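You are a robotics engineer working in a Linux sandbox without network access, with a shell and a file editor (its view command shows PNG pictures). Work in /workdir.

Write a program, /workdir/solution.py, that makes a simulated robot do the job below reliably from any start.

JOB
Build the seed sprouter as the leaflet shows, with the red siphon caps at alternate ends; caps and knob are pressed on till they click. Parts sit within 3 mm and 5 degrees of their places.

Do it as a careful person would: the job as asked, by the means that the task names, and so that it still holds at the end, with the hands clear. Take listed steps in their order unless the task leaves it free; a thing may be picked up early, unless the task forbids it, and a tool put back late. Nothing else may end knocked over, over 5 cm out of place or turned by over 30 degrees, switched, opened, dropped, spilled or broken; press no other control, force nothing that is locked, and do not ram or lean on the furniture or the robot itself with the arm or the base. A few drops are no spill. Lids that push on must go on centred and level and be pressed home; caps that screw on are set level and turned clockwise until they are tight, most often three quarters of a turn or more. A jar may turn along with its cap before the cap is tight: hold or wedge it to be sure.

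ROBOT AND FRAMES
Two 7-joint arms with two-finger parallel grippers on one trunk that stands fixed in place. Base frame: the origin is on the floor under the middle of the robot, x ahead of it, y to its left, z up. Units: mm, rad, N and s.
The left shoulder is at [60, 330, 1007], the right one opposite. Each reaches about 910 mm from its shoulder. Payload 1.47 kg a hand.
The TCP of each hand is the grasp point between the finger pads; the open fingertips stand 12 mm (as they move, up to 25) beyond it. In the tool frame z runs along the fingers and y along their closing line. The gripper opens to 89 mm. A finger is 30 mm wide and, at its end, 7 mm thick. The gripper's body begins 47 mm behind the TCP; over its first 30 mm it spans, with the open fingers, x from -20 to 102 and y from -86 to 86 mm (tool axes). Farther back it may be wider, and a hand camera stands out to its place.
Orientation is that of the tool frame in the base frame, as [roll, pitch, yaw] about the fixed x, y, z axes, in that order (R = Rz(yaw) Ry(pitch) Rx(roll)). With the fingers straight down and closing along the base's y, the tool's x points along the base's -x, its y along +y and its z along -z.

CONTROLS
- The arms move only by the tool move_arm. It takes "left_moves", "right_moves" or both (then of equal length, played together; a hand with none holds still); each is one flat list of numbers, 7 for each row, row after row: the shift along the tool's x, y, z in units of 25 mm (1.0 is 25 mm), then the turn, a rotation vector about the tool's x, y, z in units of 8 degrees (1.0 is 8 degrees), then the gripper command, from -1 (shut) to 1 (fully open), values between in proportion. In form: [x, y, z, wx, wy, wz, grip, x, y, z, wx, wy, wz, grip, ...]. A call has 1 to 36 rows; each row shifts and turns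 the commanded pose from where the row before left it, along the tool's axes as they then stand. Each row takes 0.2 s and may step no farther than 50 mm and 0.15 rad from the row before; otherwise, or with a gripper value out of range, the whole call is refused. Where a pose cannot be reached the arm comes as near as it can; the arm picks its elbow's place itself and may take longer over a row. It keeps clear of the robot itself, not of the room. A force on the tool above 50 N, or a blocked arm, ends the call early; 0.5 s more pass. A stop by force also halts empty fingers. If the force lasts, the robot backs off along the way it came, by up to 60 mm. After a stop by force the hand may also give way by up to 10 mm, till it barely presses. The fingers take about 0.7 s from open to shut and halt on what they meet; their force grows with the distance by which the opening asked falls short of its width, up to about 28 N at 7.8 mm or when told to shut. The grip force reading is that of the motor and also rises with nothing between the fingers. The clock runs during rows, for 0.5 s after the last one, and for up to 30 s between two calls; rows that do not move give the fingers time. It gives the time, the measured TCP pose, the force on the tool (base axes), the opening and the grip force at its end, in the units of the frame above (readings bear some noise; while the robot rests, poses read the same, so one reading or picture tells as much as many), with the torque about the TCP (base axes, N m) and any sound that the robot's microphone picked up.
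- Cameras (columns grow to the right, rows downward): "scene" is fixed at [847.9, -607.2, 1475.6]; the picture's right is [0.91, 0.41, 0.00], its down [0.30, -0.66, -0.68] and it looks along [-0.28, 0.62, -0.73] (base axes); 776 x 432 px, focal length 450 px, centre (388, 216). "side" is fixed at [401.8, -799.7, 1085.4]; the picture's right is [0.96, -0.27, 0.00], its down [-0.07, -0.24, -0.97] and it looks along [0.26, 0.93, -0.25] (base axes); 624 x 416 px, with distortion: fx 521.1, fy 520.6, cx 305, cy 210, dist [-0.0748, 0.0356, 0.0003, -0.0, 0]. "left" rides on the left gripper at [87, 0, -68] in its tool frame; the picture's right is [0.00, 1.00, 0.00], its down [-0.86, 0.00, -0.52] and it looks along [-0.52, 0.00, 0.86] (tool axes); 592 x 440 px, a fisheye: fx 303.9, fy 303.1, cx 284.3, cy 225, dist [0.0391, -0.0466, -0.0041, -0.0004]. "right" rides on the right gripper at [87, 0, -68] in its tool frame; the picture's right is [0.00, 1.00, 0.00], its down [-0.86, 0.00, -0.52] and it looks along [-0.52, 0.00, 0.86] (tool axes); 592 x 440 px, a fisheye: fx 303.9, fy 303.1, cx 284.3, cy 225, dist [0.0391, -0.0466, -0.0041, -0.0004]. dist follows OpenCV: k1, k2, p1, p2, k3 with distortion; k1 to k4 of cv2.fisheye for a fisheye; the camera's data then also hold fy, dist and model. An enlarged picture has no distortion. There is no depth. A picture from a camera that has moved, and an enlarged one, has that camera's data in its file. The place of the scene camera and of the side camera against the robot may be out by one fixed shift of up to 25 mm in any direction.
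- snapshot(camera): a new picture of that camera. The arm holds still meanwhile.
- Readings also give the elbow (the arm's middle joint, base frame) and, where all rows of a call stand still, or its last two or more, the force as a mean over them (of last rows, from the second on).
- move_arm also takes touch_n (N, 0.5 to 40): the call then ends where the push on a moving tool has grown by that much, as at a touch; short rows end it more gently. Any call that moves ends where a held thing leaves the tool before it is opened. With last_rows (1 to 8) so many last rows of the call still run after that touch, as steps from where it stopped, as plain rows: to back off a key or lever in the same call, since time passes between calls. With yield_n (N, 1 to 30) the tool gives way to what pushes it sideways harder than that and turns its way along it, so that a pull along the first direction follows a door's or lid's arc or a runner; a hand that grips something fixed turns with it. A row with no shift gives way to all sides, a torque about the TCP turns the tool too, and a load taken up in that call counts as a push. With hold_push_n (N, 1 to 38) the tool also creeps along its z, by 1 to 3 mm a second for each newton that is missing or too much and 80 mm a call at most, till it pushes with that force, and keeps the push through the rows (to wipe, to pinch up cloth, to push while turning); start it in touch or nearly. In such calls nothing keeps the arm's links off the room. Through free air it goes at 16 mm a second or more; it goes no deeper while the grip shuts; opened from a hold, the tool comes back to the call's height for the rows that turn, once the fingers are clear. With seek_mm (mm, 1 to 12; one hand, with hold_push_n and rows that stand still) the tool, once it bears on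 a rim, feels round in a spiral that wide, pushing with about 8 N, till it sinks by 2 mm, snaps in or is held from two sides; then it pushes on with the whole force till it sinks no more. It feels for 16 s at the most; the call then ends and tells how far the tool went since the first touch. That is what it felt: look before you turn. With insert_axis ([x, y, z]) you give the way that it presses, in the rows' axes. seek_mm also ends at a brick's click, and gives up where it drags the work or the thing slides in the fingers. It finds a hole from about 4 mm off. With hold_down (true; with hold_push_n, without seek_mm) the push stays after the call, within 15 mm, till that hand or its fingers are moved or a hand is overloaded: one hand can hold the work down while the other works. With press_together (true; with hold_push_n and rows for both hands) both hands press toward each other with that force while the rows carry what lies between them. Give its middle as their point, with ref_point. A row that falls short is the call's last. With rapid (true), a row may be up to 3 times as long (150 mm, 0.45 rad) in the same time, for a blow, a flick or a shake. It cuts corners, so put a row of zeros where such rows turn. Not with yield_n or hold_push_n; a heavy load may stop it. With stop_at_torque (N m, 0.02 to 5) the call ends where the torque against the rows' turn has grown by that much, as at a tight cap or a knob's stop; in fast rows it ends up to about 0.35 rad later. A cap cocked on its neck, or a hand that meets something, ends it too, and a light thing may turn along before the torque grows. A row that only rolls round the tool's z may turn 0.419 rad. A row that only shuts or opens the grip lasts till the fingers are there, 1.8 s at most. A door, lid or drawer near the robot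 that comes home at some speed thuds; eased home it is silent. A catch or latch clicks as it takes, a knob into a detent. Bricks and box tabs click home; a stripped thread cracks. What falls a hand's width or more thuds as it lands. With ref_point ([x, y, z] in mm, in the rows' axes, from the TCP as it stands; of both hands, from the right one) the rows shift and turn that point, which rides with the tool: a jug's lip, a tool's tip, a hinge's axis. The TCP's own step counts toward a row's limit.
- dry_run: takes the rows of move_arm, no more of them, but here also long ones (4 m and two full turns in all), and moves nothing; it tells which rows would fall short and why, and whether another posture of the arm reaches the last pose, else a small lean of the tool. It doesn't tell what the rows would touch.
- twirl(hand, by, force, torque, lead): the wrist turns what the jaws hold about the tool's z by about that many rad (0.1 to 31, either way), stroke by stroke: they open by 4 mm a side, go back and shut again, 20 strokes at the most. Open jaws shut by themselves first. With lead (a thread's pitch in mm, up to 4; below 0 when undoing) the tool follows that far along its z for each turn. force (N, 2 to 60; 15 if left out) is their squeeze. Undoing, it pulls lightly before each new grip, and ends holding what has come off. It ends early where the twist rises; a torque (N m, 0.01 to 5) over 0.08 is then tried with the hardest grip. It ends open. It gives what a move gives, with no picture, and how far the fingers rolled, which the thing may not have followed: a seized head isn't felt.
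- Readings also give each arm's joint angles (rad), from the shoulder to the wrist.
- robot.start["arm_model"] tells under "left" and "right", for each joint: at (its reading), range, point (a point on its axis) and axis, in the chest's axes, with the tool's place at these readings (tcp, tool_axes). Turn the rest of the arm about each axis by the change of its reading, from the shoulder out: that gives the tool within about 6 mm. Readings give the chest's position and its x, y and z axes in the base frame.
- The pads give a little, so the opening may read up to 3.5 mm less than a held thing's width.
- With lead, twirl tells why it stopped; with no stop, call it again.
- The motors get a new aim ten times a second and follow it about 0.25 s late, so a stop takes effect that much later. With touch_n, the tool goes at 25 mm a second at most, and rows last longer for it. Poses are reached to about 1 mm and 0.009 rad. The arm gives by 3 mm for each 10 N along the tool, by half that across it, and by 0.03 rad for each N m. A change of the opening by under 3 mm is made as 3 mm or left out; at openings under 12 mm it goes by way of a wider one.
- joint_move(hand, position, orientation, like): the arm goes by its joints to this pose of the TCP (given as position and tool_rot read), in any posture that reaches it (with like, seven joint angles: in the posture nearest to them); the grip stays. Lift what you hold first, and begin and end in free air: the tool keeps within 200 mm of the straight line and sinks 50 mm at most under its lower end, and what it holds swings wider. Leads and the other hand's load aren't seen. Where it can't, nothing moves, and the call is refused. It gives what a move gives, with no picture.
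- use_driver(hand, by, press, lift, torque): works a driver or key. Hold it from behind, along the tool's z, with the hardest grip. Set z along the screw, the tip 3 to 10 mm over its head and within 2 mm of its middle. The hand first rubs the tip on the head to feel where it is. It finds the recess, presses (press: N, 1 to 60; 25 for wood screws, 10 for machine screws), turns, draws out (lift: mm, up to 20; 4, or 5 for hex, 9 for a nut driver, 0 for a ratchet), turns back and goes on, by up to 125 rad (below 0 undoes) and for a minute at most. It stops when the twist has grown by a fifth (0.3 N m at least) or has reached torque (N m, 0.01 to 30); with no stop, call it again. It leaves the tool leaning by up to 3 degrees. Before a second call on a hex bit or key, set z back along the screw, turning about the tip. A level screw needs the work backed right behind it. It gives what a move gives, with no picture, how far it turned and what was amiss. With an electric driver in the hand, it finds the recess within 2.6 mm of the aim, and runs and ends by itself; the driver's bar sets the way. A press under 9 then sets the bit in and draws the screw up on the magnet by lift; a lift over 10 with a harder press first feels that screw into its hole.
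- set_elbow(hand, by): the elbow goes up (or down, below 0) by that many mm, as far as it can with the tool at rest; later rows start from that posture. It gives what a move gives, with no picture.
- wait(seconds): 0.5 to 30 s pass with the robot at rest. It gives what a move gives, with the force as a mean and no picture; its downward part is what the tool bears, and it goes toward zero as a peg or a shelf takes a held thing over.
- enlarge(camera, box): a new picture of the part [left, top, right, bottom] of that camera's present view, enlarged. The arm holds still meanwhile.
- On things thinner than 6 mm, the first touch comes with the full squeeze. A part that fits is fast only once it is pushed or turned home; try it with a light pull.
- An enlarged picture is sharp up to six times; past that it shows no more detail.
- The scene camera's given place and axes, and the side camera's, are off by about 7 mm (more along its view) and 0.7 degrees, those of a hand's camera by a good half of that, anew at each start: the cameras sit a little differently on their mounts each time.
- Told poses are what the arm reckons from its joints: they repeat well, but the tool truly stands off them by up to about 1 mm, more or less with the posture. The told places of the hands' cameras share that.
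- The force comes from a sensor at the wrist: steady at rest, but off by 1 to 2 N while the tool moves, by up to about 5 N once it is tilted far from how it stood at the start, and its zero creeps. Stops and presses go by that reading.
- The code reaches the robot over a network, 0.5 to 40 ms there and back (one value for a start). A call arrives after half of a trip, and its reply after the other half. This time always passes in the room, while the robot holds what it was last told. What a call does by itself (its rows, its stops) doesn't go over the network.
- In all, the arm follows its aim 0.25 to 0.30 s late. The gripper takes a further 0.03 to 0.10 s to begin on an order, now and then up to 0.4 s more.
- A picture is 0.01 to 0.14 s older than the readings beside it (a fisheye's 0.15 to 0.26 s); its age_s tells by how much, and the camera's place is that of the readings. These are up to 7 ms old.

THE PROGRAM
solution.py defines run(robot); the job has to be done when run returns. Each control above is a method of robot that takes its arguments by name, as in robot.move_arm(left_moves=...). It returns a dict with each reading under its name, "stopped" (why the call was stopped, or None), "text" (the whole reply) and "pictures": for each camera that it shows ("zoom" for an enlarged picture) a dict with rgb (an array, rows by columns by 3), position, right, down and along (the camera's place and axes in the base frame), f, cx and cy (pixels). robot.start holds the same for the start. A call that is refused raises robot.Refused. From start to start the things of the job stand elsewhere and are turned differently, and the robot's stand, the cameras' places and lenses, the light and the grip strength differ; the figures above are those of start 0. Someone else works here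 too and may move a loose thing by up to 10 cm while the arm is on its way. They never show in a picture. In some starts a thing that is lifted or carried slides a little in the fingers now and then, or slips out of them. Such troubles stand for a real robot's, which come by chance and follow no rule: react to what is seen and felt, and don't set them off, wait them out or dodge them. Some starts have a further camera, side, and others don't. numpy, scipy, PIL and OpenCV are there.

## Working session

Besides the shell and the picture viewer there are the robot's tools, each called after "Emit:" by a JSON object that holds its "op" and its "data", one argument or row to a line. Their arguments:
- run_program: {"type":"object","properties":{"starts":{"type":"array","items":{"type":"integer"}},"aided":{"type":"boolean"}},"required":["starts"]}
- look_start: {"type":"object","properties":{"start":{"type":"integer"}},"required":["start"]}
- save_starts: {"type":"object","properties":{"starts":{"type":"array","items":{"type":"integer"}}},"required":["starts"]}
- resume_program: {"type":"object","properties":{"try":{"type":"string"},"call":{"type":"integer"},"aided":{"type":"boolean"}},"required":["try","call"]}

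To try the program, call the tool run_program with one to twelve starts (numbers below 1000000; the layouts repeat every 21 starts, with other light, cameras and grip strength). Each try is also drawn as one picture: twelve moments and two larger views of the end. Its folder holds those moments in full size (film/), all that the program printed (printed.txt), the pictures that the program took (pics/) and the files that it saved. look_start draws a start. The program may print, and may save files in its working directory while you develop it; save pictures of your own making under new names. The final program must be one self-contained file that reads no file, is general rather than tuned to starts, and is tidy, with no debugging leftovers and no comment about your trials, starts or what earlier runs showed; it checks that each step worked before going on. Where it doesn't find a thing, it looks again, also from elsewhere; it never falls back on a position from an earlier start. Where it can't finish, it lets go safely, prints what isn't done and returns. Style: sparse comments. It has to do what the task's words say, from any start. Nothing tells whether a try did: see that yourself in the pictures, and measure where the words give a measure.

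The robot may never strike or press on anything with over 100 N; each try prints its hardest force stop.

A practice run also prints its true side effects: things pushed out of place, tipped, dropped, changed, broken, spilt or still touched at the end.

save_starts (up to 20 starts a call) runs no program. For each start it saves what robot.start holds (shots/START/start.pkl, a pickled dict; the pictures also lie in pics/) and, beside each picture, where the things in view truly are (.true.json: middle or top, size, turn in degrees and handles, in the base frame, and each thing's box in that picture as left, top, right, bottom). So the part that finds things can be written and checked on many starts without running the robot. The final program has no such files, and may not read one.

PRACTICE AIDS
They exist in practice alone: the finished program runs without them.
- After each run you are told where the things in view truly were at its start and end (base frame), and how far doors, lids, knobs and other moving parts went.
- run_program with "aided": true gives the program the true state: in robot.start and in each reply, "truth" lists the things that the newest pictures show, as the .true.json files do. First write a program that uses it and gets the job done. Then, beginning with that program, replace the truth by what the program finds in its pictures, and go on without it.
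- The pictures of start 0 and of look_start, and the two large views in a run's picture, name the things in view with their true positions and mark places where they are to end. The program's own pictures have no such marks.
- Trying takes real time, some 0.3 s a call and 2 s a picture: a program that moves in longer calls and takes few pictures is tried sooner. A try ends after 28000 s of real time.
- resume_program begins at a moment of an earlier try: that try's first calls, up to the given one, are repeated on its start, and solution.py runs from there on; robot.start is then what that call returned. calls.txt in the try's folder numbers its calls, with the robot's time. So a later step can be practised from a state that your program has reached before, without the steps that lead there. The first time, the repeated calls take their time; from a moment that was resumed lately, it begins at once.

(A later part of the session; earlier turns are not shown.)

```bash
cd /workdir; cat dev/g_job.py
```

```text
# The job.

OVERLOOKS = np.array([(-110, -340), (-10, -220), (-110, -80), (-110, 80), (0, 200), (-110, 340), (0, 450)])
DITHER = ((0, 0, 0), (0, 0, 0), (1.3, 0, 0), (-1.3, 0, 0), (0, 1.3, 0), (0, -1.3, 0))
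GOOD_FIT, LIFT = 0.28, 15.0


class Job:
    def __init__(self, robot):
        self.robot = robot
        self.arms = [Arm(robot, "right"), Arm(robot, "left")]
        self.scene = Scene()
        self.done = []
        self.doubtful = []

    # Moving.

    def go(self, arm, T):
        if not arm.load and arm.gap > arm.opening + 20:
            arm.grip(arm.opening)
        way = self.scene.route(arm, T) if self.scene.board is not None else arm.sweep(arm.aim, T)
        if arm.follow(way):
            raise Trouble(f"the {arm.name} hand was stopped on its way")

    def go_home(self, arm):
        if np.linalg.norm(arm.aim[:3, 3] - arm.home[:3, 3]) > 20:
            try:
                self.go(arm, arm.home)
            except Trouble:
                if arm.stopped or arm.tcp[2, 3] < self.scene.skyline() + 70:
                    raise
                arm.unwind()
        if arm.skew.max() > 0.5:
            arm.unwind()

    def travel(self, arm, T):
        for other in self.arms:
            if other is not arm or arm.skew[[0, 2]].max() > 1.5 and not arm.load:
                self.go_home(other)
        self.go(arm, T)

    def clear_pose(self, arm, *poses):
        """The pose nearest above one of those given in which the hand is in reach and well clear of things."""
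        for T, rise in itertools.product(poses, range(0, 250, 10)):
            P = arm.within_reach(raised(T, rise))
            if arm.strain(P) < 1 and gaps(arm.volume(P), self.scene.obstacles(arm.load)).min() > 10:
                return P
        raise Trouble("there is no place to look from")

    def other(self, arm):
        return self.arms[arm is self.arms[0]]

    def nearer_arm(self, xy):
        return min(self.arms, key=lambda arm: np.linalg.norm(arm.shoulder[:2] - xy))

    # Looking.

    def overlook(self, xy):
        arm = self.nearer_arm(xy)
        R = hand_down(180, 31)
        arm.opening = OPEN
        self.travel(arm, arm.within_reach(pose((*xy, 1130) - R @ arm.mount[:3, 3], R)))
        if not arm.calibrated:
            arm.calibrated = arm.calibrate()
        return arm.look()

    def survey(self):
        """Looks the table over, twice if need be, and finds the stack and the parts that are still to be fitted."""
        scene, views = self.scene, []
        wanted = Counter([BASIN, *ORDER]) - Counter(self.done)
        if scene.board is None:
            for arm in self.arms:
                self.go_home(arm)
            views = [self.overlook((600, 300)), self.overlook((600, -200))]
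            scene.board = find_board(views)
        for places in (OVERLOOKS, OVERLOOKS[::-1] * (-1, 1) - (110, 70)):
            for x, y in places:
                xy = apply(scene.board, (x, y, 0))[:2]
                if all(np.linalg.norm(view.eye[:2] - xy) > 60 for view in views):
                    views.append(self.overlook(xy))
            if scene.stack:
                scene.top = find_stack(views, scene.stack[-1], scene.top)
            cloth = find_cloth(views, scene.board)
            found = find_parts(views, scene.board, cloth, wanted, scene.stack_box() if scene.stack else None)
            if scene.stack:
                kind = ORDER[len(self.done) - 1]
                found = find_fallen(views, kind, scene.top, scene.seats(kind)[0][2, 3], scene.stack_boxes()[1:]) + found
            if not wanted - Counter(fit.shape.kind for fit in found):
                break
        found.sort(key=lambda fit: (sum(np.linalg.norm(fit.pose[:2, 3] - xy) < 12 for xy in self.doubtful), -fit.score))
        scene.cloth = GRID[cloth]
        scene.loose = [Part(fit.shape, fit.pose) for kind, count in wanted.items()
                       for fit in [fit for fit in found if fit.shape.kind is kind][:count]]
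        note("survey", scene.board[:3, 3], [(f.shape.name, f.pose[:3, 3].round(), f.score) for f in found])  #dbg
        if not scene.holders:
            scene.holders = [(at_height(part.pose, scene.ground + 4), np.array([6.0, 38, 4]))
                             for part in scene.loose if part.shape is DIVIDER]

    def ground(self, arm):
        """The board's height as this arm knows it, and how uncertain that is."""
        if arm.ground is None:
            return self.scene.ground, 1.3 if self.scene.stack else 2.5
        return arm.ground, 0.4

    def refit(self, arm, part, view):
        """Measures a loose part in a close picture."""
        shape, (ground, doubt) = part.shape, self.ground(arm)
        boxes = [p.shape.box(p.pose) for p in self.scene.loose if p is not part] + self.scene.stack_boxes()
        if abs(part.pose[2, 3] - ground) > 7:
            ground, doubt = part.pose[2, 3], 3
        if shape.round and not part.known:
            fit = fit_round(view, shape.kind, part.pose[:2, 3], ground, doubt, boxes)
        elif tilt_of(part.pose) > 5 and not shape.round or self.scene.astray(part):
            fit = Fit([view], shape, part.pose, spread(8, 5, 4, 5), CLOSE, boxes)
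        else:
            trust = spread(8, doubt, 0.5, 5 if len(shape.turns) < 3 else 0.5)
            fit = Fit([view], shape, flat(*part.pose[:2, 3], ground, yaw_of(part.pose)), trust, CLOSE, boxes)
        if fit.score < 0.6 and not (shape.round or shape is DIVIDER or part.known):
            fit = max(fit, fit_leaning([view], shape, part.pose, boxes, CLOSE), key=lambda fit: fit.score)
        note("refit", shape.name, fit.shape.kind.ways.index(fit.shape), fit.score, fit.count, fit.pose[:3, 3], offset(part.pose, fit.pose) * DEG, view=view, fit=fit)  #dbg
        if fit.score < (GOOD_FIT if shape.round or shape is DIVIDER else 0.43):
            self.doubtful.append(part.pose[:2, 3])
            raise Trouble(f"the {shape.name} is not where it was seen")
        part.shape, part.pose = fit.shape, fit.pose
        if shape is TRAY and not part.known:
            sign = post_end(view, part.pose)
            note("post", sign)  #dbg
            part.known = abs(sign) > 0.12
            if sign < 0:
                part.pose = part.pose @ flat(0, 0, 0, np.pi)
        else:
            part.known = True

    def inspect(self, arm, part, R, aside=0.0):
        """Looks at a loose part from close by, with the hand's axes at R; at a stray divider from the side."""
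        shape = part.shape
        top = part.centre + UP * shape.height / 2
        distance = 60 if shape.round else 85 if shape is DIVIDER else 125
        arm.opening = shape.opening if shape.round else 60 if shape is DIVIDER else OPEN
        sideways = 60 * self.scene.astray(part) * np.sign(R[:, 1] @ (top - arm.shoulder))
        back = aside + 12 * (not shape.round), sideways, distance
        self.travel(arm, self.clear_pose(arm, *(pose(top - axes @ back, axes) for axes in (R, hand_down(180, 20)))))
        self.refit(arm, part, arm.look(shape.corners(part.pose), 14))

    def look_at_stack(self, arm, near):
        """A picture from a place near a pose from which the stack's top shows past the load."""
        scene = self.scene
        rim = apply(scene.top, np.c_[outline(68, 48, 0, 0, 8, 6), np.full(28, scene.stack[-1].height)])
        best = -1, None
        for x, y, z in itertools.product((0, -40, -80, 40), (0, -60, 60, -120, 120), (0, 40)):
            T = raised(shifted(near, unit(near[:3, :2].T * (1, 1, 0)).T @ (x, y)), z)
            safe = not arm.load or not (x or y) or scene.over_board(T @ arm.held, 30)
            if safe and arm.strain(T) < 0.97 and gaps(arm.volume(T), scene.obstacles(arm.load)).min() > 8:
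                view = arm.view(arm.lens, T)
                seen = view.shows(view.project(rim), 25) & ~view.hidden(rim, view.hand)
                best = max(best, (seen.mean() - np.linalg.norm((x, y, z)) / 400, T), key=lambda option: option[0])
        self.travel(arm, near if best[1] is None else best[1])
        return arm.look(rim, 10)

    def fit_top(self, arm, view):
        scene, (ground, doubt) = self.scene, self.ground(arm)
        guess = flat(*scene.top[:2, 3], ground + scene.stack_height(), yaw_of(scene.top))
        fit = Fit([view], scene.stack[-1], guess, spread(5, doubt + 0.3, 0.3, 3), CLOSE[1:])
        note("stack", scene.stack[-1].name, fit.score, fit.count, fit.pose[:3, 3], offset(scene.top, fit.pose) * DEG, view=view, fit=fit)  #dbg
        if fit.score > 0.4:
            scene.top = flat(*fit.pose[:3, 3], yaw_of(fit.pose))
            if arm.axis is None or np.linalg.norm(arm.axis - scene.top[:2, 3]) > 6:
                arm.axis = scene.top[:2, 3] - scene.lean
            scene.lean = scene.top[:2, 3] - arm.axis
        return fit.score > 0.4

    def measure_load(self, arm, suspicious=False):
        """Measures how the held part sits between the pads; a small slide needs clear evidence."""
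        shape = arm.load.shape
        if not arm.holds(shape):
            raise Trouble(f"the {shape.name} slipped out of the fingers")
        guess = arm.tcp @ arm.held
        view = arm.look() if shape.half[0] > 20 else arm.look(shape.corners(guess), 6)
        view.hand = hand_boxes(arm.tcp, shape.width - 1)
        pinch = pose((0, 0, 7 - TIP)) @ arm.held
        fits = [Fit([view], shape, guess, seen_from(pinch, np.diag(np.r_[x, 0.4, z, np.radians([0.7, pitch, 0.7])] ** -2.0)), reaches)
                for x, z, pitch, reaches in ((0.7, 0.3, 0.8, (2, 1.5, 1)), (4, 4, 9, (10, 7, 5, 3, 1.5, 1)))]
        for fit in fits: note("load", shape.name, fit.score, fit.merit, fit.count, arm.gap, offset(np.eye(4), pose((0, 0, 7 - TIP)) @ inv(arm.tcp) @ fit.pose @ inv(arm.held) @ pose((0, 0, TIP - 7))) * DEG, view=view, fit=fit)  #dbg
        if shape.half[0] > 20 and max(fit.score for fit in fits) < 0.22:
            raise Trouble(f"the {shape.name} is not held as planned")
        slid = fits[1].merit > fits[0].merit * (1 if suspicious else 1.2) + 2
        if slid: note("SLID")  #dbg
        arm.held = inv(arm.tcp) @ fits[int(slid)].pose

    # Taking up and putting down.

    def grasp(self, arm, part, G):
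        """Pinches a part with the tool at G in its frame, and lifts it.

        Beside a low part the fingers feel for the ground; beside cloth they come in from the free side.
        """
        scene, shape, rise = self.scene, part.shape, 30
        note("take", shape.name, arm.name, 180 - tilt_of(part.pose @ G), (part.pose @ G)[:3, 3])  #dbg
        arm.opening = shape.opening
        self.travel(arm, raised(part.pose @ G, rise))
        view = arm.look() if shape.half[0] > 20 else arm.look(shape.corners(part.pose), 6)
        self.refit(arm, part, view)
        T = part.pose @ G
        aside = (apply(T, UP * TIP) - part.centre) * (1.6, 1.6, 0)
        aside *= shape.round and (np.linalg.norm(scene.cloth - part.centre[:2], axis=1) < 30).any()
        arm.align(shifted(T, aside + UP * rise), 0.8)
        low = shape.round or shape in (LID, FLAT_DIVIDER)
        if arm.lower(rise - 8 * low, 6, 5):
            raise Trouble(f"the fingers did not come down beside the {shape.name}")
        if shape is FLAT_DIVIDER:
            arm.lower(18, 3, 1.5)
            arm.shift(-UP * 2.5)
        elif low:
            depth = lowest_tip(T) - part.pose[2, 3] - (LID.height if shape is LID else 0)
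            if not arm.lower(depth + 19, 3, 1.5):
                raise Trouble(f"the {shape.name} does not rest where it seemed to")
            felt = arm.tcp[2, 3] + depth - T[2, 3]
            note("felt", felt, part.pose[2, 3] + felt, arm.force)  #dbg
            if shape is CAP and scene.on_board(part) and abs(felt) < 6:
                arm.ground = part.pose[2, 3] + felt
                self.refit(arm, part, view)
            T = at_height(part.pose @ G, T[2, 3] + felt)
            arm.align(T, 0.8)
        arm.grip(0)
        note("gripped", arm.gap, arm.force, offset(T, arm.tcp) * DEG)  #dbg
        if not arm.holds(shape):
            arm.grip(shape.opening)
            raise Trouble(f"the fingers missed the {shape.name}")
        miss = offset(arm.tcp, part.pose @ G)
        arm.load, arm.held = part, nudge(miss * (1, 0, 1, 0, 1, 0)) @ inv(G)
        if arm.follow([shifted(arm.aim, aside + UP * h) for h in (3, LIFT + 10 * (shape is DIVIDER))], step=10):
            raise Trouble(f"the {shape.name} did not come up")

    def prepare(self, part, targets, regrasp=True):
        """Gets a part ready to be brought to one of the targets; gives the arm, the grasp and the tool's last pose."""
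        scene, looked, upright = self.scene, [], regrasp and part.shape.round
        for attempt in range(16):
            effort, plan = (np.inf, None) if part.toppled and upright else scene.plan(part, targets, self.arms)
            arm, G, P, Q = plan or (self.nearer_arm(part.centre[:2]), None, None, None)
            if arm not in looked or not part.known:
                R = (P @ G)[:3, :3] if plan else hand_down(180, 20)
                self.inspect(arm, part, R, 15 * (looked.count(arm) % 3))
                looked.append(arm)
                continue
            if part.toppled and upright:
                self.tip(part)
                continue
            places = scene.handier_places(part, targets, self.arms, effort) if regrasp and targets and effort > REGRASP else []
            if places:
                self.move(part, places)
                regrasp, looked = False, []
            elif plan:
                return arm, inv(part.pose) @ P @ G, Q @ G
            elif regrasp and self.make_room(part) or self.drag(part, targets):
                looked = []
            else:
                break
        raise Trouble(f"no grasp serves for the {part.shape.name}")

    def placing(self, arm, targets):
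        """The handiest of the poses that the held part may take."""
        shape = arm.load.shape
        obstacles = self.scene.obstacles(arm.load)
        poses = [T @ S for T in targets for S in shape.turns]
        costs = [self.scene.effort(arm, T @ inv(arm.held), shape.opening, 45, obstacles) + 0.03 * (i // len(shape.turns))
                 for i, T in enumerate(poses)]
        if min(costs, default=np.inf) == np.inf:
            raise Trouble(f"the {shape.name} can't be set down as it is held")
        return poses[np.argmin(costs)]

    def let_go(self, arm, rise):
        shape = arm.load.shape
        arm.load = None
        arm.grip(shape.opening)
        arm.shift(UP * rise, step=10)

    def set_down(self, arm, T):
        """Lowers the held part until it touches the board, the tool ending in T, and lets it go."""
        part = arm.load
        arm.align(at_height(T, arm.tcp[2, 3]), 1.0)
        arm.lower(arm.tcp[2, 3] - T[2, 3] + 12)
        if arm.tcp[2, 3] > T[2, 3] + 10:
            self.scene.loose.append(Part(part.shape, T @ arm.held))
            raise Trouble(f"something is in the way of the {part.shape.name}")
        part.pose = arm.tcp @ arm.held
        note("put", part.pose[:3, 3], arm.force)  #dbg
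        self.let_go(arm, 35)

    def move(self, part, places, regrasp=False):
        arm, G, _ = self.prepare(part, places, regrasp)
        self.grasp(arm, part, G)
        Q = self.placing(arm, places)
        self.travel(arm, raised(Q @ inv(arm.held), LIFT))
        self.measure_load(arm)
        self.set_down(arm, Q @ inv(arm.held))
        return arm

    def make_room(self, part):
        """Moves the nearest neighbour away from a part; tells whether there was one."""
        scene, box = self.scene, part.shape.box(part.pose)
        apart = {other: gaps([box], [other.shape.box(other.pose)])[0, 0] for other in scene.loose
                 if other is not part and other.shape is not DIVIDER}
        for other in sorted(apart, key=apart.get):
            places = scene.resting_places(other, self.arms, keep_off=[box]) if apart[other] < 50 else []
            if places and scene.plan(other, places, self.arms)[1]:
                self.move(other, places)
                return True
        return False

    def drag(self, part, targets):
        """Slides a low part, under the shut fingers, to where they can get round it; tells whether that was tried."""
        plan = part.shape not in (*CONTAINERS, DIVIDER) and self.scene.dragging(part, targets, self.arms)
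        if plan:
            arm, T, way = plan
            note("drag", arm.name, T[:3, 3], T[:3, 2], way)  #dbg
            arm.opening = 0
            self.travel(arm, raised(T, 25))
            arm.align(raised(T, 25), 1.5)
            arm.lower(35)
            arm.follow([shifted(arm.aim, v) for v in way[1:]], step=5.1, hold_push_n=5)
            arm.aim = raised(arm.tcp, -3)
            arm.shift(UP * 35, step=10)
            part.pose, part.known = shifted(part.pose, way[-1]), False
        return bool(plan)

    def tip(self, part):
        """Turns a cap or knob that isn't upright by a quarter, or brings it to a place where that can be done."""
        scene = self.scene
        plan = scene.on_board(part) and scene.tipping(part, self.arms)
        if plan:
            arm, A, B = plan
            self.grasp(arm, part, inv(part.pose) @ A)
            self.travel(arm, raised(B, LIFT))
            self.set_down(arm, B)
        else:
            places = (T for T in scene.resting_places(part, self.arms, 24)
                      if scene.without(part).tipping(Part(part.shape, T), self.arms))
            self.move(part, list(itertools.islice(places, 4)))
        part.pose, part.known = flat(*part.centre[:2], scene.ground), False

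    def hand_over(self, part):
        """Takes a divider that lies flat by its edges and passes it to the other hand; gives that hand."""
        giver, G, _ = self.prepare(part, [])
        taker = self.other(giver)
        self.grasp(giver, part, G)
        self.measure_load(giver, True)
        A, D, G = self.scene.meeting(giver, taker)
        self.travel(giver, A)
        taker.opening = DIVIDER.opening + 4
        self.go(taker, A @ D @ G @ pose(-UP * 45))
        guess = giver.tcp @ D
        fit = Fit([taker.look(DIVIDER.corners(guess), 8)], DIVIDER, guess, spread(2, 2, 3, 3), CLOSE[1:],
                  hand_boxes(giver.tcp, giver.gap))
        note("offered", fit.score, fit.count, offset(guess, fit.pose) * DEG, view=taker.look(DIVIDER.corners(guess), 8), fit=fit)  #dbg
        B = (fit.pose if fit.score > GOOD_FIT else guess) @ G
        taker.align(B @ pose(-UP * 20))
        if not giver.holds(FLAT_DIVIDER) or taker.follow([taker.aim @ pose(UP * 20)], step=4, touch_n=5):
            taker.follow([taker.aim @ pose(-UP * 45)], step=10)
            raise Trouble("the divider was not passed on")
        taker.grip(0)
        part.shape, part.pose = DIVIDER, B @ inv(G)
        taker.load, taker.held, giver.load = part, inv(G), None
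        giver.grip(FLAT_DIVIDER.opening)
        giver.follow([giver.aim @ pose(-UP * 50)], step=10)
        self.measure_load(taker, True)
        return taker

    # Fitting.

    def insert(self, arm, T, hover):
        """Lowers the held part onto its seat, the tool ending in T; tells whether it went home."""
        shape = arm.load.shape
        entry = {CAP: 15, DIVIDER: 34, KNOB: 15}.get(shape, 10)
        self.travel(arm, raised(T, hover))
        arm.align(raised(T, hover), 1.0)
        if not arm.holds(shape) or arm.lower(hover - entry, 5, 5):
            return False
        arm.align(raised(T, entry))
        arm.heard = ""

        def seated():
            return arm.tcp[2, 3] - T[2, 3] < (3.5 if shape.round else 2)

        def clicked():
            return "snap" in arm.heard or "click" in arm.heard

        touched = arm.lower(entry + 7, 4, 1.5)
        note("touch", shape.name, arm.tcp[:3, 3] - T[:3, 3], arm.force)  #dbg
        if not (touched and (seated() or arm.press(12 if shape.round else 5, seated))):
            return False
        home = not shape.round or arm.press(34, clicked)
        note("pressed", shape.name, home, arm.tcp[:3, 3] - T[:3, 3], arm.force)  #dbg
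        return home

    def fit_on(self, arm, seen):
        """Sets the held part in its place on the stack, which the arm may just have seen; gives that place."""
        scene, shape = self.scene, arm.load.shape
        hover = {CAP: 45, DIVIDER: 48, KNOB: 28}.get(shape, 30)
        for attempt, dither in enumerate(DITHER):
            Q = self.placing(arm, scene.seats(shape))
            seat, above = inv(scene.top) @ Q, raised(Q @ inv(arm.held), hover)
            if seen and not attempt:
                self.travel(arm, above)
            elif not self.fit_top(arm, self.look_at_stack(arm, above)):
                raise Trouble("the stack is not where it was seen")
            self.measure_load(arm, attempt > 0)
            Q = scene.top @ seat
            T = Q @ inv(arm.held) @ pose(dither)
            if self.insert(arm, T, hover) and arm.holds(shape):
                if shape in (*STACKED, KNOB):
                    plumb = -np.clip(scene.lean, -len(scene.stack), len(scene.stack))
                    note("plumb", plumb)  #dbg
                    Q, scene.lean = shifted(Q, (*plumb, 0)), scene.lean + plumb
                    with contextlib.suppress(Trouble):
                        arm.align(at_height(Q @ inv(arm.held), arm.tcp[2, 3]), 0.4)
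                self.let_go(arm, hover)
                return Q
            note("RETRY")  #dbg
            arm.follow([at_height(arm.aim, T[2, 3] + hover)], step=10)
        raise Trouble(f"the {shape.name} does not go home")

    def check(self, arm, part):
        """Looks whether a part that was let go has stayed on its seat, and notes where it is if not."""
        scene, shape, seat = self.scene, part.shape, part.pose
        before = scene.top, scene.stack
        if shape in STACKED:
            scene.top, scene.stack = seat, [*scene.stack, shape]
            boxes, trust, limit = [], spread(3, 3, 3, 3), 2.8
        else:
            boxes, trust, limit = scene.stack_boxes()[1:], spread(2, 1.5, 1, 1), 4.5
        for rise in (20, 60):
            view = self.look_at_stack(arm, raised(arm.aim, rise))
            fit = Fit([view], shape, seat, trust, CLOSE[2:], boxes)
            note("check", shape.name, fit.score, fit.count, offset(seat, fit.pose) * DEG, view=view, fit=fit)  #dbg
            if fit.score > 0.2 and max(fit.pose[2, 3] - seat[2, 3], tilt_of(fit.pose)) < limit:
                return True
        scene.top, scene.stack = before
        if fit.score < GOOD_FIT:
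            raise Trouble(f"the {shape.name} did not stay in its place")
        part.pose = fit.pose
        return False

    # The steps.

    def set_up_basin(self):
        scene = self.scene
        basin = next((part for part in scene.loose if part.shape is BASIN), None)
        if not basin:
            raise Trouble("the drip basin is not in sight")
        site, in_way = scene.building_site(basin, self.arms)
        for part in in_way:
            self.move(part, scene.resting_places(part, self.arms, keep_off=[BASIN.box(site)]))
        arm = self.move(basin, [site], True)
        self.inspect(arm, basin, arm.aim[:3, :3])
        if tilt_of(basin.pose) > 3 or np.linalg.norm(basin.pose[:2, 3] - site[:2, 3]) > 15:
            raise Trouble("the drip basin does not stand in its place")
        scene.loose.remove(basin)
        scene.board = at_height(scene.board, basin.pose[2, 3] - BOARD.height)
        scene.stack, scene.top = [BASIN], flat(*basin.pose[:3, 3], yaw_of(basin.pose))

    def add(self, shape):
        scene = self.scene
        part = next(iter(scene.nearest(shape)), None)
        if not part:
            raise Trouble(f"no {shape.name} is in sight")
        for _ in range(2):
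            if part.shape is FLAT_DIVIDER:
                arm, seen = self.hand_over(part), False
            else:
                arm, G, T = self.prepare(part, scene.seats(shape))
                seen = shape in STACKED and self.fit_top(arm, self.look_at_stack(arm, raised(T, 60)))
                self.grasp(arm, part, G)
            part.pose = self.fit_on(arm, seen)
            scene.loose.remove(part)
            if self.check(arm, part):
                scene.divided = shape in (DIVIDER, CAP)
                return
            scene.loose.append(part)
        raise Trouble(f"the {shape.name} does not stay in its place")

    def put_away(self, arm):
        """Frees a hand of its load, wherever that sits between the fingers, just above the board."""
        with contextlib.suppress(Trouble):
            Q = self.placing(arm, self.scene.resting_places(arm.load, [arm], 12))
            self.travel(arm, raised(Q @ inv(arm.held), 25))
        arm.lower(lowest_tip(arm.tcp) - self.scene.ground + 8)
        self.let_go(arm, 35)

    def free_hands(self):
        for arm in self.arms:
            if arm.gap < 1.2:
                arm.load = None
            with contextlib.suppress(Trouble):
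                if arm.aim[2, 3] < 1000:
                    arm.follow([arm.within_reach(raised(arm.aim, 40))], step=10)
            if arm.load:
                self.put_away(arm)

    def build(self):
        steps = [BASIN, *ORDER]
        failures, known = 0, False
        while len(self.done) < len(steps):
            shape = steps[len(self.done)]
            try:
                if not known:
                    self.free_hands()
                    self.survey()
                known = False
                if shape is BASIN:
                    self.set_up_basin()
                else:
                    self.add(shape)
                self.done.append(shape)
                self.scene.failed, failures, known = [], 0, True
            except (Trouble, self.robot.Refused) as trouble:
                note("TROUBLE", trouble)  #dbg
                print("trouble:", trouble)  #dbg
                self.scene.failed += [arm.aim for arm in self.arms]
                failures += 1
                if failures > 6:
                    left = ", ".join(shape.name for shape in steps[len(self.done):])
                    print(f"Stopped, as {trouble}. Not fitted: {left}.")
                    return

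    def withdraw(self):
        for step in (self.free_hands, self.free_hands, *(functools.partial(self.go_home, arm) for arm in self.arms)):
            with contextlib.suppress(Trouble, self.robot.Refused):
                step()


def run(robot):
    job = Job(robot)
    job.build()
    job.withdraw()
```

```bash
cd /workdir; cat /tmp/c3.py; cat /tmp/sub.py
```

```text
exec(open('/workdir/dev/t.py').read())
import time
S=pickle.load(open('/tmp/loads.pkl','rb'))
K=pose((0,0,7-TIP)); _like=likeness
def likeness(rgb,colour):
    if colour=='rb': return np.maximum(_like(rgb,'red'),_like(rgb,'black'))
    if colour=='gb': return np.maximum(_like(rgb,'green'),_like(rgb,'black'))
    if colour=='any': return np.ones(rgb.shape[:-1])
    return _like(rgb,colour)
def run(s,held,colour,starts,view):
    sh=copy.copy(SH[s['name']].ways[s['way']]); sh.colour=colour or sh.colour
    guess=s['tcp']@held; pinch=K@held
    def one(x,z,pitch,reaches,start=None,tries=60):
        return Fit([view],sh,guess,seen_from(pinch,np.diag(np.r_[x,0.4,z,np.radians([0.7,pitch,0.7])]**-2.0)),reaches,start=start,tries=tries)
    near=one(0.7,0.3,0.8,(2,1.5,1)); wide=[one(4,4,9,(10,7,5,3,1.5,1))]
    sight=unit(apply(guess,sh.middle)-view.eye)
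    for d in starts: wide.append(one(4,4,9,(6,4,2,1.5,1),shifted(guess,sight*d if np.isscalar(d) else s['tcp'][:3,:3]@(d[0],0,d[1])),40))
    w=max(wide,key=lambda f:f.merit)
    return w if w.merit>near.merit*1.2+2 else near
name=sys.argv[1]; step=int(sys.argv[2])
Q=[s for s in S if s['name']==name and s['way']==0][::step]
odd=[s for s in S if s['run']=='029_start148' and s['i']==59 and s['name']==name]
for colour,starts in eval(sys.argv[3]):
    rng=np.random.default_rng(1); E=[];E0=[];t0=time.time()
    for s in odd+Q:
        view=View(s['picture'],s['camera'],s['hand'],s['balance']); sh=SH[name]
        def err(f): return np.r_[(s['truth']['centre']-apply(f.pose,sh.middle))@s['tcp'][:3,:3],abs(tilt_of(f.pose)-s['truth']['tilt']),f.score]
        E0.append(err(run(s,s['held'],colour,starts,view)))
        if s in odd[:1] and not E: print('  odd',E0[0].round(2))
        d=np.r_[rng.uniform(-7,7),0,rng.uniform(-6,2),0,np.radians(rng.uniform(-12,12)),0]
        c=pose(apply(s['held'],sh.middle))
        E.append(err(run(s,c@nudge(d)@inv(c)@s['held'],colour,starts,view)))
    for lab,X in (('plain',np.array(E0[1:])),('slid',np.array(E[1:]))):
        n=np.hypot(X[:,0],X[:,2])
        print(colour,starts,lab,len(X),'mean',X[:,[0,2]].mean(0).round(2),'pos50/90/max',np.percentile(n,[50,90,100]).round(1),'>2.5:',X[n>2.5,4].round(2),'tilt',np.percentile(X[:,3],[50,90,100]).round(1),'score',np.percentile(X[:,4],[0,10,50]).round(2),'%.0fs'%(time.time()-t0),flush=True)
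def sub(f,a,b):
    f='/workdir/dev/'+f
    s=open(f).read(); assert s.count(a)==1,(f,a,s.count(a)); open(f,'w').write(s.replace(a,b))
```

```bash
cd /workdir; cat dev/a_geom.py dev/b_shapes.py dev/c_vision.py
```

```text
"""Builds the seed sprouter: basin, three trays with cap and divider, tank, lid and knob."""
import contextlib
import copy
import functools
import itertools
from collections import Counter

import cv2
import numpy as np
from scipy.ndimage import maximum_filter1d
from scipy.spatial.transform import Rotation

UP = np.array([0.0, 0.0, 1.0])
TURN = 2 * np.pi


def unit(v):
    return v / np.maximum(np.linalg.norm(v, axis=-1, keepdims=True), 1e-12)


def rot(v):
    return Rotation.from_rotvec(np.asarray(v, float)).as_matrix()


def rotvec(R):
    return Rotation.from_matrix(R[:3, :3]).as_rotvec()


def pose(p=(0, 0, 0), R=None):
    T = np.eye(4)
    T[:3, 3] = p
    if R is not None:
        T[:3, :3] = R
    return T


def flat(x, y, z, yaw=0.0):
    return pose((x, y, z), rot(UP * yaw))


def inv(T):
    return pose(-T[:3, :3].T @ T[:3, 3], T[:3, :3].T)


def apply(T, P):
    return np.asarray(P, float) @ T[:3, :3].T + T[:3, 3]


def nudge(d):
    return pose(d[:3], rot(d[3:]))


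def offset(A, B):
    """The shift and turn from A to B, in A's axes."""
    D = inv(A) @ B
    return np.r_[D[:3, 3], rotvec(D)]


def shifted(T, v):
    return pose(T[:3, 3] + v, T[:3, :3])


def raised(T, h):
    return shifted(T, UP * h)


def at_height(T, z):
    return raised(T, z - T[2, 3])


def yaw_of(T):
    return np.arctan2(T[1, 0] - T[0, 1], T[0, 0] + T[1, 1])


def tilt_of(T):
    return np.degrees(np.arccos(np.clip(T[2, 2], -1, 1)))


def wrap(a, period=TURN):
    return (a + period / 2) % period - period / 2


def hand_down(yaw, lean=0.0):
    """Tool axes with the fingers down; a positive lean raises the camera's side (degrees)."""
    return rot(UP * np.radians(yaw)) @ np.diag([-1.0, 1.0, -1.0]) @ rot((0, np.radians(lean), 0))


class Trouble(Exception):
    """A step did not go as planned."""


# Parts. Each has its origin in the middle of its underside, z up; a tray's post is at its +x end.

def outline(a, b, r, arcs, along_x, along_y):
    """Corner points of a rounded rectangle with half sizes a and b, anticlockwise."""
    centres = np.array([(1, 1), (-1, 1), (-1, -1), (1, -1), (1, 1)]) * (a - r, b - r)
    points = []
    for k in range(4):
        turns = (k + np.arange(arcs + 1) / max(arcs, 1)) * np.pi / 2
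        arc = r * np.c_[np.cos(turns), np.sin(turns)]
        steps = along_y if k % 2 else along_x
        points += list(centres[k] + arc[:-1])
        points += [centres[k] + (centres[k + 1] - centres[k]) * i / steps + arc[-1] for i in range(steps)]
    return np.array(points)


def lofted(rings, arcs, along_x=0, along_y=0):
    """Edges of the surface through the rings (a, b, r, z, kind), listed from the bottom up and inward.

    An edge is (start, end, normal of one face, normal of the other, sharp, within the outline).
    """
    V = np.array([np.c_[p, np.full(len(p), z)] for a, b, r, z, _ in rings
                  for p in [outline(a, b, r, arcs, along_x, along_y)]])
    W = np.roll(V, -1, axis=1)
    N = unit(np.cross(W[:-1] - V[:-1], V[1:] - V[:-1]))
    ends = np.broadcast_to(UP, V[:1].shape)
    N = np.concatenate([-ends, N, ends])
    edges = []
    for i, (*_, kind) in enumerate(rings):
        for j in range(V.shape[1]):
            if kind != "hidden":
                edges.append((V[i, j], W[i, j], N[i, j], N[i + 1, j], kind != "smooth", kind == "inner"))
            if i and kind != "inner" and "hidden" != kind and N[i, j] @ N[i, j - 1] < 0.9999:
                count = int(np.ceil(np.linalg.norm(V[i, j] - V[i - 1, j]) / 7))
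                cuts = np.linspace(V[i - 1, j], V[i, j], count + 1)
                edges += [(p, q, N[i, j - 1], N[i, j], arcs == 0, False) for p, q in zip(cuts, cuts[1:])]
    return edges


def turned(profile, arcs):
    return lofted([(r, r, r, z, kind) for r, z, kind in profile], arcs)


def container(foot, height):
    return lofted([(68, 48, 8, foot, "sharp"), (68, 48, 8, height, "sharp"),
                   (66.3, 46.3, 6.3, height, "inner"), (65, 45, 5, height - 1.3, "inner"),
                   (65, 45, 5, foot + 2, "hidden")], 3, 10, 7)


def lid_edges():
    edges = lofted([(68, 48, 8, 5, "sharp"), (68, 48, 8, 8, "sharp")], 3, 10, 7)
    for x in (-52, -46, -40, -34, 34, 40, 46, 52):
        for side in (-1, 1):
            for y in (-15, -5, 5):
                p = np.array([x + side * 1.0, y, 8.0])
                edges.append((p, p + (0, 10, 0), UP, np.array([-side * 0.01, 0, -1.0]), True, False))
    return edges


def finger_edges():
    """The outline of the open fingers in the tool frame, as the hand's camera sees it."""
    lines = [((15, 52.1, 8), (15, 52.1, -7), (0, 1, 0), (1, 0, 0)),
             ((13.8, 47.2, 11.7), (13.8, 51, 11.7), (0, 0, 1), (1, 0, 0)),
             ((10, 44.6, 10.8), (-10, 44.6, 10.8), (0, 0, 1), (0, -1, 0)),
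             ((-14.6, 44.6, 6), (-14.6, 44.6, -22), (-1, 0, 0), (0, -1, 0))]
    edges = []
    for mirror in ((1, 1, 1), (1, -1, 1)):
        for a, b, n1, n2 in np.array(lines, float) * mirror:
            cuts = np.linspace(a, b, 6)
            edges += [(p, q, n1, n2, True, False) for p, q in zip(cuts, cuts[1:])]
    return edges


OPEN, TIP, PAD = 88.8, 25.2, 14.0
LEANS = {lean: abs(lean) / 25 for lean in (0, 8, -8, 16, -16, 24, -24, 32, 40)}


class Shape:
    """A kind of part, lying one way up. Its grips are (x, y, fingertips' height, tool's yaw, room on the pads, cost)."""

    def __init__(self, name, colour, half, height, edges, grips=(), width=3.0, symmetry=2):
        self.name, self.colour, self.height = name, colour, height
        self.half = np.array([*half, height / 2])
        self.middle = UP * height / 2
        self.start, self.end, self.n1, self.n2, self.sharp, self.inner = map(np.array, zip(*edges))
        self.grips, self.width, self.leans = grips, width, LEANS
        self.opening = min(width + (12 if min(half) < 13 else 15), OPEN)
        self.turns = [flat(0, 0, 0, TURN * k / symmetry) for k in range(symmetry)]
        self.round = max(half) < 20
        self.kind, self.frame, self.ways = self, np.eye(4), [self]

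    def toppled(self, degrees, grips, width, symmetry):
        """Adds the way the part lies when it is tipped about its y axis."""
        R = rot((0, np.radians(degrees), 0))
        low, high = (self.start @ R.T).min(0), (self.start @ R.T).max(0)
        frame = pose(-np.r_[(low + high)[:2] / 2, low[2]], R)
        edges = zip(apply(frame, self.start), apply(frame, self.end), self.n1 @ R.T, self.n2 @ R.T, self.sharp, self.inner)
        shape = Shape(self.name, self.colour, (high - low)[:2] / 2, (high - low)[2], edges, grips, width, symmetry)
        shape.kind, shape.frame = self, frame
        self.ways.append(shape)
        return shape

    def box(self, T, margin=0.0):
        return T @ pose(self.middle), self.half + margin

    def corners(self, T):
        return apply(T, self.middle + self.half * list(itertools.product((-1, 1), repeat=3)))


def wall_grips(z, places):
    ends = [(x, y, z, yaw, 0, abs(y) / 30) for x in (-66.5, 66.5) for y in (0, -22, 22) for yaw in (90, 270)]
    return ends + [(x, y, z, yaw, 0, 0) for x in places for y in (-46.5, 46.5) for yaw in (0, 180)]


def pinches(z, room, yaws=(0,)):
    """Grips on a small part, with the middle of the pads or near one of their sides."""
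    return [(d * np.cos(np.radians(yaw)), d * np.sin(np.radians(yaw)), z, yaw, room * (d == 0), abs(d) / 9)
            for d in (0, -9.5, 9.5) for yaw in yaws]


BASIN = Shape("drip basin", "white", (68, 48), 40, container(0, 40), wall_grips(22, (0,)))
TRAY = Shape("seed tray", "green", (68, 48), 38, container(5, 38), wall_grips(21, (-30, 30)), symmetry=1)
TANK = Shape("water tank", "blue", (68, 48), 38, container(5, 38), wall_grips(21, (0,)))
LID = Shape("lid", "white", (68, 48), 8, lid_edges(), [(0, 0, 8.3, yaw, 8, 0) for yaw in range(0, 180, 30)], 8)
DIVIDER = Shape("divider", "white", (1.5, 44.5), 24,
                lofted([(0.95, 42.6, 0, 0, "sharp"), (1.5, 44.6, 0, 2, "smooth"),
                        (1.5, 44.6, 0, 22, "smooth"), (0.95, 42.6, 0, 24, "sharp")], 0, 2, 10),
                [(0, y, 11.5, 90, 0, abs(y) / 30) for y in (0, -18, 18)])
CAP = Shape("siphon cap", "red", (8, 8), 16, turned([(8, 0, "sharp"), (8, 14, "sharp"), (6, 16, "sharp")], 3),
            pinches(3, 6), 16, 24)
KNOB = Shape("knob", "green", (13, 13), 22,
             turned([(11.1, 0, "sharp"), (12.95, 11, "smooth"), (13, 18, "smooth"), (12, 19.8, "smooth"),
                     (5.4, 22, "smooth")], 8), pinches(4, 4), 26, 24)
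CAP.toppled(180, pinches(3, 6), 16, 24)
CAP.toppled(90, pinches(1.5, 4, (0, 90, 180, 270)), 16, 1)
KNOB.toppled(180, pinches(3, 4), 26, 24)
KNOB.toppled(80, pinches(4, 4, (0, 180)), 26, 1)
FLAT_DIVIDER = DIVIDER.toppled(90, [(0, y, 0.2, 90, 0, 0) for y in (-28, 28)], 24, 2)
FLAT_DIVIDER.leans = {8: 0, -8: 0, 16: 0.7, -16: 0.7}
LID.leans = {lean: 5 * cost for lean, cost in LEANS.items()}
FINGERS = Shape("fingers", "black", (15, 52), 24, finger_edges())
BOARD = Shape("board", "wood", (150, 410), 16,
              lofted([(150, 410, 6, 0, "sharp"), (150, 410, 6, 16, "sharp")], 1, 12, 32))
CONTAINERS, STACKED = (BASIN, TRAY, TANK), (TRAY, TANK, LID)
POST = np.array([44.0, 0.0, 17.3])
FOOT, FLOOR, PIN_TOP = 5.0, 7.4, 19.0


def tip_reach(gap):
    """How far the fingertips stand beyond the TCP."""
    return np.interp(gap, (25, 45, 65, 80, 89), (25.2, 23.9, 20.5, 16, 12))


def hand_boxes(T, gap):
    """Boxes round what the hand's own camera sees of it."""
    tip = tip_reach(gap)
    parts = [((0, 0, -80), (34, 90, 35))]
    for side in (-1, 1):
        parts += [((0, side * (gap / 2 + 4.2), tip - 21), (15.5, 3.8, 21.5)),
                  ((0, side * (gap / 2 + 7), tip - 29), (12, 6.5, 21.5)),
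                  ((0, side * (gap / 2 + 28), tip - 62), (13, 28, 22))]
    return [(T @ pose(centre), np.array(half, float)) for centre, half in parts]


# Pictures and the fitting of shapes to their edges.

def ramp(x, low, high):
    return np.clip((x - low) / (high - low), 0, 1)


def likeness(rgb, colour):
    """How well colours match a named one, from 0 to 1."""
    r, g, b = np.moveaxis(np.log(np.maximum(rgb, 0) + 8.0), -1, 0)
    if colour == "green":
        return ramp(np.minimum(g - r, g - b), 0.06, 0.2)
    if colour == "blue":
        return ramp(np.minimum(b - r - 0.15, b - g), 0.05, 0.2)
    if colour == "red":
        return ramp(r - np.maximum(g, b), 0.55, 0.85)
    if colour == "pink":
        return ramp(r - g - np.abs(g - b), 0.08, 0.2)
    if colour == "wood":
        return ramp(r - b, 0.2, 0.33) * ramp(r - g, 0.0, 0.08) * ramp(r - g, 0.6, 0.45) * ramp(g - b, 0.05, 0.15)
    if colour == "black":
        return ramp(np.maximum(np.maximum(r, g), b), 4.2, 3.9)
    spread = np.maximum(np.maximum(r, g), b) - np.minimum(np.minimum(r, g), b)
    return ramp(spread, 0.33, 0.18) * ramp(g, 3.6, 4.0)


def white_balance(rgb):
    """Gains that make the palest surfaces in a picture an even light grey."""
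    logs = np.log(rgb.reshape(-1, 3)[::3] + 1.0)
    logs = logs[logs.max(1) < np.log(250)]
    pale = logs[logs[:, 2] > np.percentile(logs[:, 2], 75)]
    cast = pale - pale[:, 1:2]
    pale = pale[np.abs(cast - np.median(cast, 0)).max(1) < 0.12]
    return 160 / np.exp(pale.mean(0))


def camera_pose(picture):
    axes = np.array([picture["right"], picture["down"], picture["along"]], float).T
    return pose(picture["position"], Rotation.from_matrix(axes).as_matrix())


class View:
    """A picture with the pose of its camera (in the base frame, or in the tool's for a held thing)."""

    def __init__(self, picture, camera, hand=(), balance=1.0):
        self.picture, self.camera, self.hand = picture, camera, hand
        self.rgb = np.minimum(picture["rgb"] * balance, 255 * np.min(balance)).astype(np.float32)
        self.eye = camera[:3, 3]
        self.blurs = {}
        self.balance = balance  #dbg

    def project(self, P):
        c = self.picture
        x, y, z = np.moveaxis((np.asarray(P, float) - self.eye) @ self.camera[:3, :3], -1, 0)
        if c.get("model") == "fisheye":
            r = np.hypot(x, y) + 1e-9
            t = np.minimum(np.arctan2(r, z), 1.3)
            scale = t * np.polyval([*c["dist"][::-1], 1], t * t) / r
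        else:
            scale = 1 / np.maximum(z, 1e-3)
        return np.stack([c["cx"] - 0.5 + c["f"] * x * scale, c["cy"] - 0.5 + c.get("fy", c["f"]) * y * scale], -1)

    def shows(self, uv, border=2):
        h, w = self.rgb.shape[:2]
        return (uv > border).all(-1) & (uv < (w - 1 - border, h - 1 - border)).all(-1)

    def sample(self, uv, blur=0.0):
        blur = round(2 * blur) / 2
        if blur not in self.blurs:
            self.blurs[blur] = cv2.GaussianBlur(self.rgb, (0, 0), blur) if blur else self.rgb
        uv = np.clip(uv, -9, 9999).astype(np.float32)
        return cv2.remap(self.blurs[blur], uv[..., 0], uv[..., 1], cv2.INTER_LINEAR, borderMode=cv2.BORDER_REPLICATE)

    def hidden(self, P, boxes):
        """Whether one of the boxes (pose, half sizes) stands between the camera and each point."""
        out = np.zeros(P.shape[:-1], bool)
        for T, half in boxes:
            eye = apply(inv(T), self.eye)
            ray = apply(inv(T), P) - eye
            ray = np.where(np.abs(ray) < 1e-9, 1e-9, ray)
            a, b = (-half - eye) / ray, (half - eye) / ray
            enter, leave = np.minimum(a, b).max(-1), np.maximum(a, b).min(-1)
            out |= (enter < leave) & (enter < 1) & (leave > 0)
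        return out


def edge_clues(view, shape, T, reach, boxes):
    """Seeks steps in colour within reach (mm) of each visible edge.

    Gives how each edge moves with the pose, the steps' offsets (both in mm across the line of
    sight), the steps' weights, the size of a pixel, and which edges were used.
    """
    local = (shape.start + shape.end) / 2
    sight = unit(apply(inv(T), view.eye) - local)
    facing1, facing2 = (shape.n1 * sight).sum(1) > 0, (shape.n2 * sight).sum(1) > 0
    contour = facing1 != facing2
    P = apply(T, local)
    a, b = view.project(apply(T, shape.start)), view.project(apply(T, shape.end))
    used = (contour | (facing1 & shape.sharp)) & view.shows(a) & view.shows(b) & (np.linalg.norm(b - a, axis=1) > 0.7)
    used &= ~view.hidden(P, [*boxes, *view.hand])
    if reach > 7:
        used &= contour & ~shape.inner
    index = np.flatnonzero(used)
    if not len(index):
        return np.zeros((0, 6)), np.zeros((0, 4)), np.zeros((0, 4)), np.zeros(0), index
    local, P, a, b = local[index], P[index], a[index], b[index]
    outer = (contour & ~shape.inner)[index]
    across = unit(b - a)[:, ::-1] * (1, -1)
    centre = view.project(P)
    grad = np.stack([((view.project(P + 0.1 * e) - centre) * across).sum(1) * 10 for e in T[:3, :3].T], 1)
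    n1, n2 = shape.n1[index], shape.n2[index]
    outward = np.where(contour[index, None], n1 + n2, (n1 - n2) * np.where(n1[:, 2:] < n2[:, 2:], 1, -1))
    sign = np.where((grad * outward).sum(1) < 0, -1, 1)[:, None]
    pixel = 1 / np.linalg.norm(grad, axis=1)
    across, grad = across * sign, grad * sign * pixel[:, None]
    step = max(reach / np.median(pixel), 4.0) / 20
    blur = max(0.5, 0.7 * step)
    margin = int(np.ceil(2.0 * max(step, 1.0) / step))
    offsets = np.arange(-20 - margin, 21 + margin) * step
    spots = a[:, None] + (b - a)[:, None] * np.linspace(0.1, 0.9, 7)[:, None]
    uv = spots[:, :, None] + across[:, None, None] * offsets[:, None]
    profile = view.sample(uv.reshape(-1, len(offsets), 2), blur).reshape(len(index), 7, -1, 3).mean(1)
    half = max(1, int(round(0.8 / step)))
    mid = np.arange(margin, margin + 41)
    slope = profile[:, mid + half] - profile[:, mid - half]
    change = np.linalg.norm(slope, axis=2)
    contrast = change / (np.linalg.norm(profile[:, mid], axis=2) + 40)
    match = likeness(profile, shape.colour)
    inside, outside = match[:, mid - margin], match[:, mid + margin]
    if shape.round:
        deeper = offsets[mid] - shape.half[0] / 10 / pixel[:, None]
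        deeper = view.sample(centre[:, None] + across[:, None] * deeper[..., None], blur)
        inside = np.maximum(inside, likeness(deeper, shape.colour))
    lit_from_above = np.where(slope.sum(2) < 0, 1.0, 0.4)
    gate = np.where(outer[:, None], inside * (1 - outside * (0.85 if reach > 7 else 0.6)),
                    np.minimum(inside, outside) * lit_from_above)
    low, top, high = change[:, :-2], change[:, 1:-1], change[:, 2:]
    peak = (top > low) & (top >= high)
    shift = np.where(peak, 0.5 * (low - high) / np.minimum(low - 2 * top + high, -1e-6), 0)
    weight = peak * (gate * contrast ** 2 / (contrast ** 2 + 0.06 ** 2))[:, 1:-1]
    where = (offsets[mid[1:-1]] + shift * step) * pixel[:, None]
    best = np.argsort(-weight, axis=1)[:, :4]
    where, weight = np.take_along_axis(where, best, 1), np.take_along_axis(weight, best, 1)
    return np.c_[grad, np.cross(local, grad)], where, weight, pixel, index


def spread(shift, height, tilt, turn):
    """Confidence in a pose from its uncertainties in mm and degrees, as an inverse covariance."""
    return np.diag(1 / np.r_[shift, shift, height, np.radians([tilt, tilt, turn])] ** 2)


def seen_from(T, trust):
    """The confidence in a part's pose, given that in the pose of a frame in which the part is at T."""
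    R, p = T[:3, :3], T[:3, 3]
    carry = np.block([[R, np.cross(p, R.T).T], [0 * R, R]])
    return carry.T @ trust @ carry


class Fit:
    """The pose at which a shape's edges best match those in the views, starting from a guess."""

    def __init__(self, views, shape, guess, trust, reaches, boxes=(), start=None, tries=60):
        random = np.random.default_rng(0)
        self.shape, self.pose = shape, guess if start is None else start
        for stage, reach in enumerate(reaches, 1):
            clues = [edge_clues(view, shape, self.pose, reach, boxes) for view in views]
            J, where, weight, pixel, self.edges = map(np.concatenate, zip(*clues))
            before = offset(guess, self.pose)
            room = np.linalg.inv(J.T @ J / max(len(J), 1) * (4 / reach) ** 2 + trust)
            d = random.standard_normal((1 if stage == len(reaches) else tries, 6)) @ np.linalg.cholesky(room).T
            d *= np.linspace(0, 1.2, len(d))[:, None]
            for share in (0.25, 0.18, 0.13, 0.1, 0.08, 0.08):
                sigma = np.maximum(share * reach, 0.6 * pixel)
                miss = where - (d @ J.T)[..., None]
                odds = weight * np.exp(-0.5 * (miss / sigma[:, None]) ** 2)
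                total = odds.sum(2)
                miss = (odds * miss).sum(2) / (total + 1e-9)
                support = total / (total + 0.15)
                w = support / (1.5 * sigma) ** 2
                info = J.T @ (J * w[..., None])
                pull = (w * miss) @ J - (before + d) @ trust
                d = d + np.linalg.solve(info + trust, pull[..., None])[..., 0]
            merit = np.log1p(odds.max(2) / 0.15).sum(1) - ((before + d) @ trust * (before + d)).sum(1)
            best = np.argmax(merit)
            self.pose = self.pose @ nudge(d[best])
        self.count = len(self.edges)
        self.info, self.miss, self.support, self.merit = info[best], miss[best], support[best], merit[best]
        self.score = self.support.sum() / max(self.count, 20 * len(views) ** 0.5)
```

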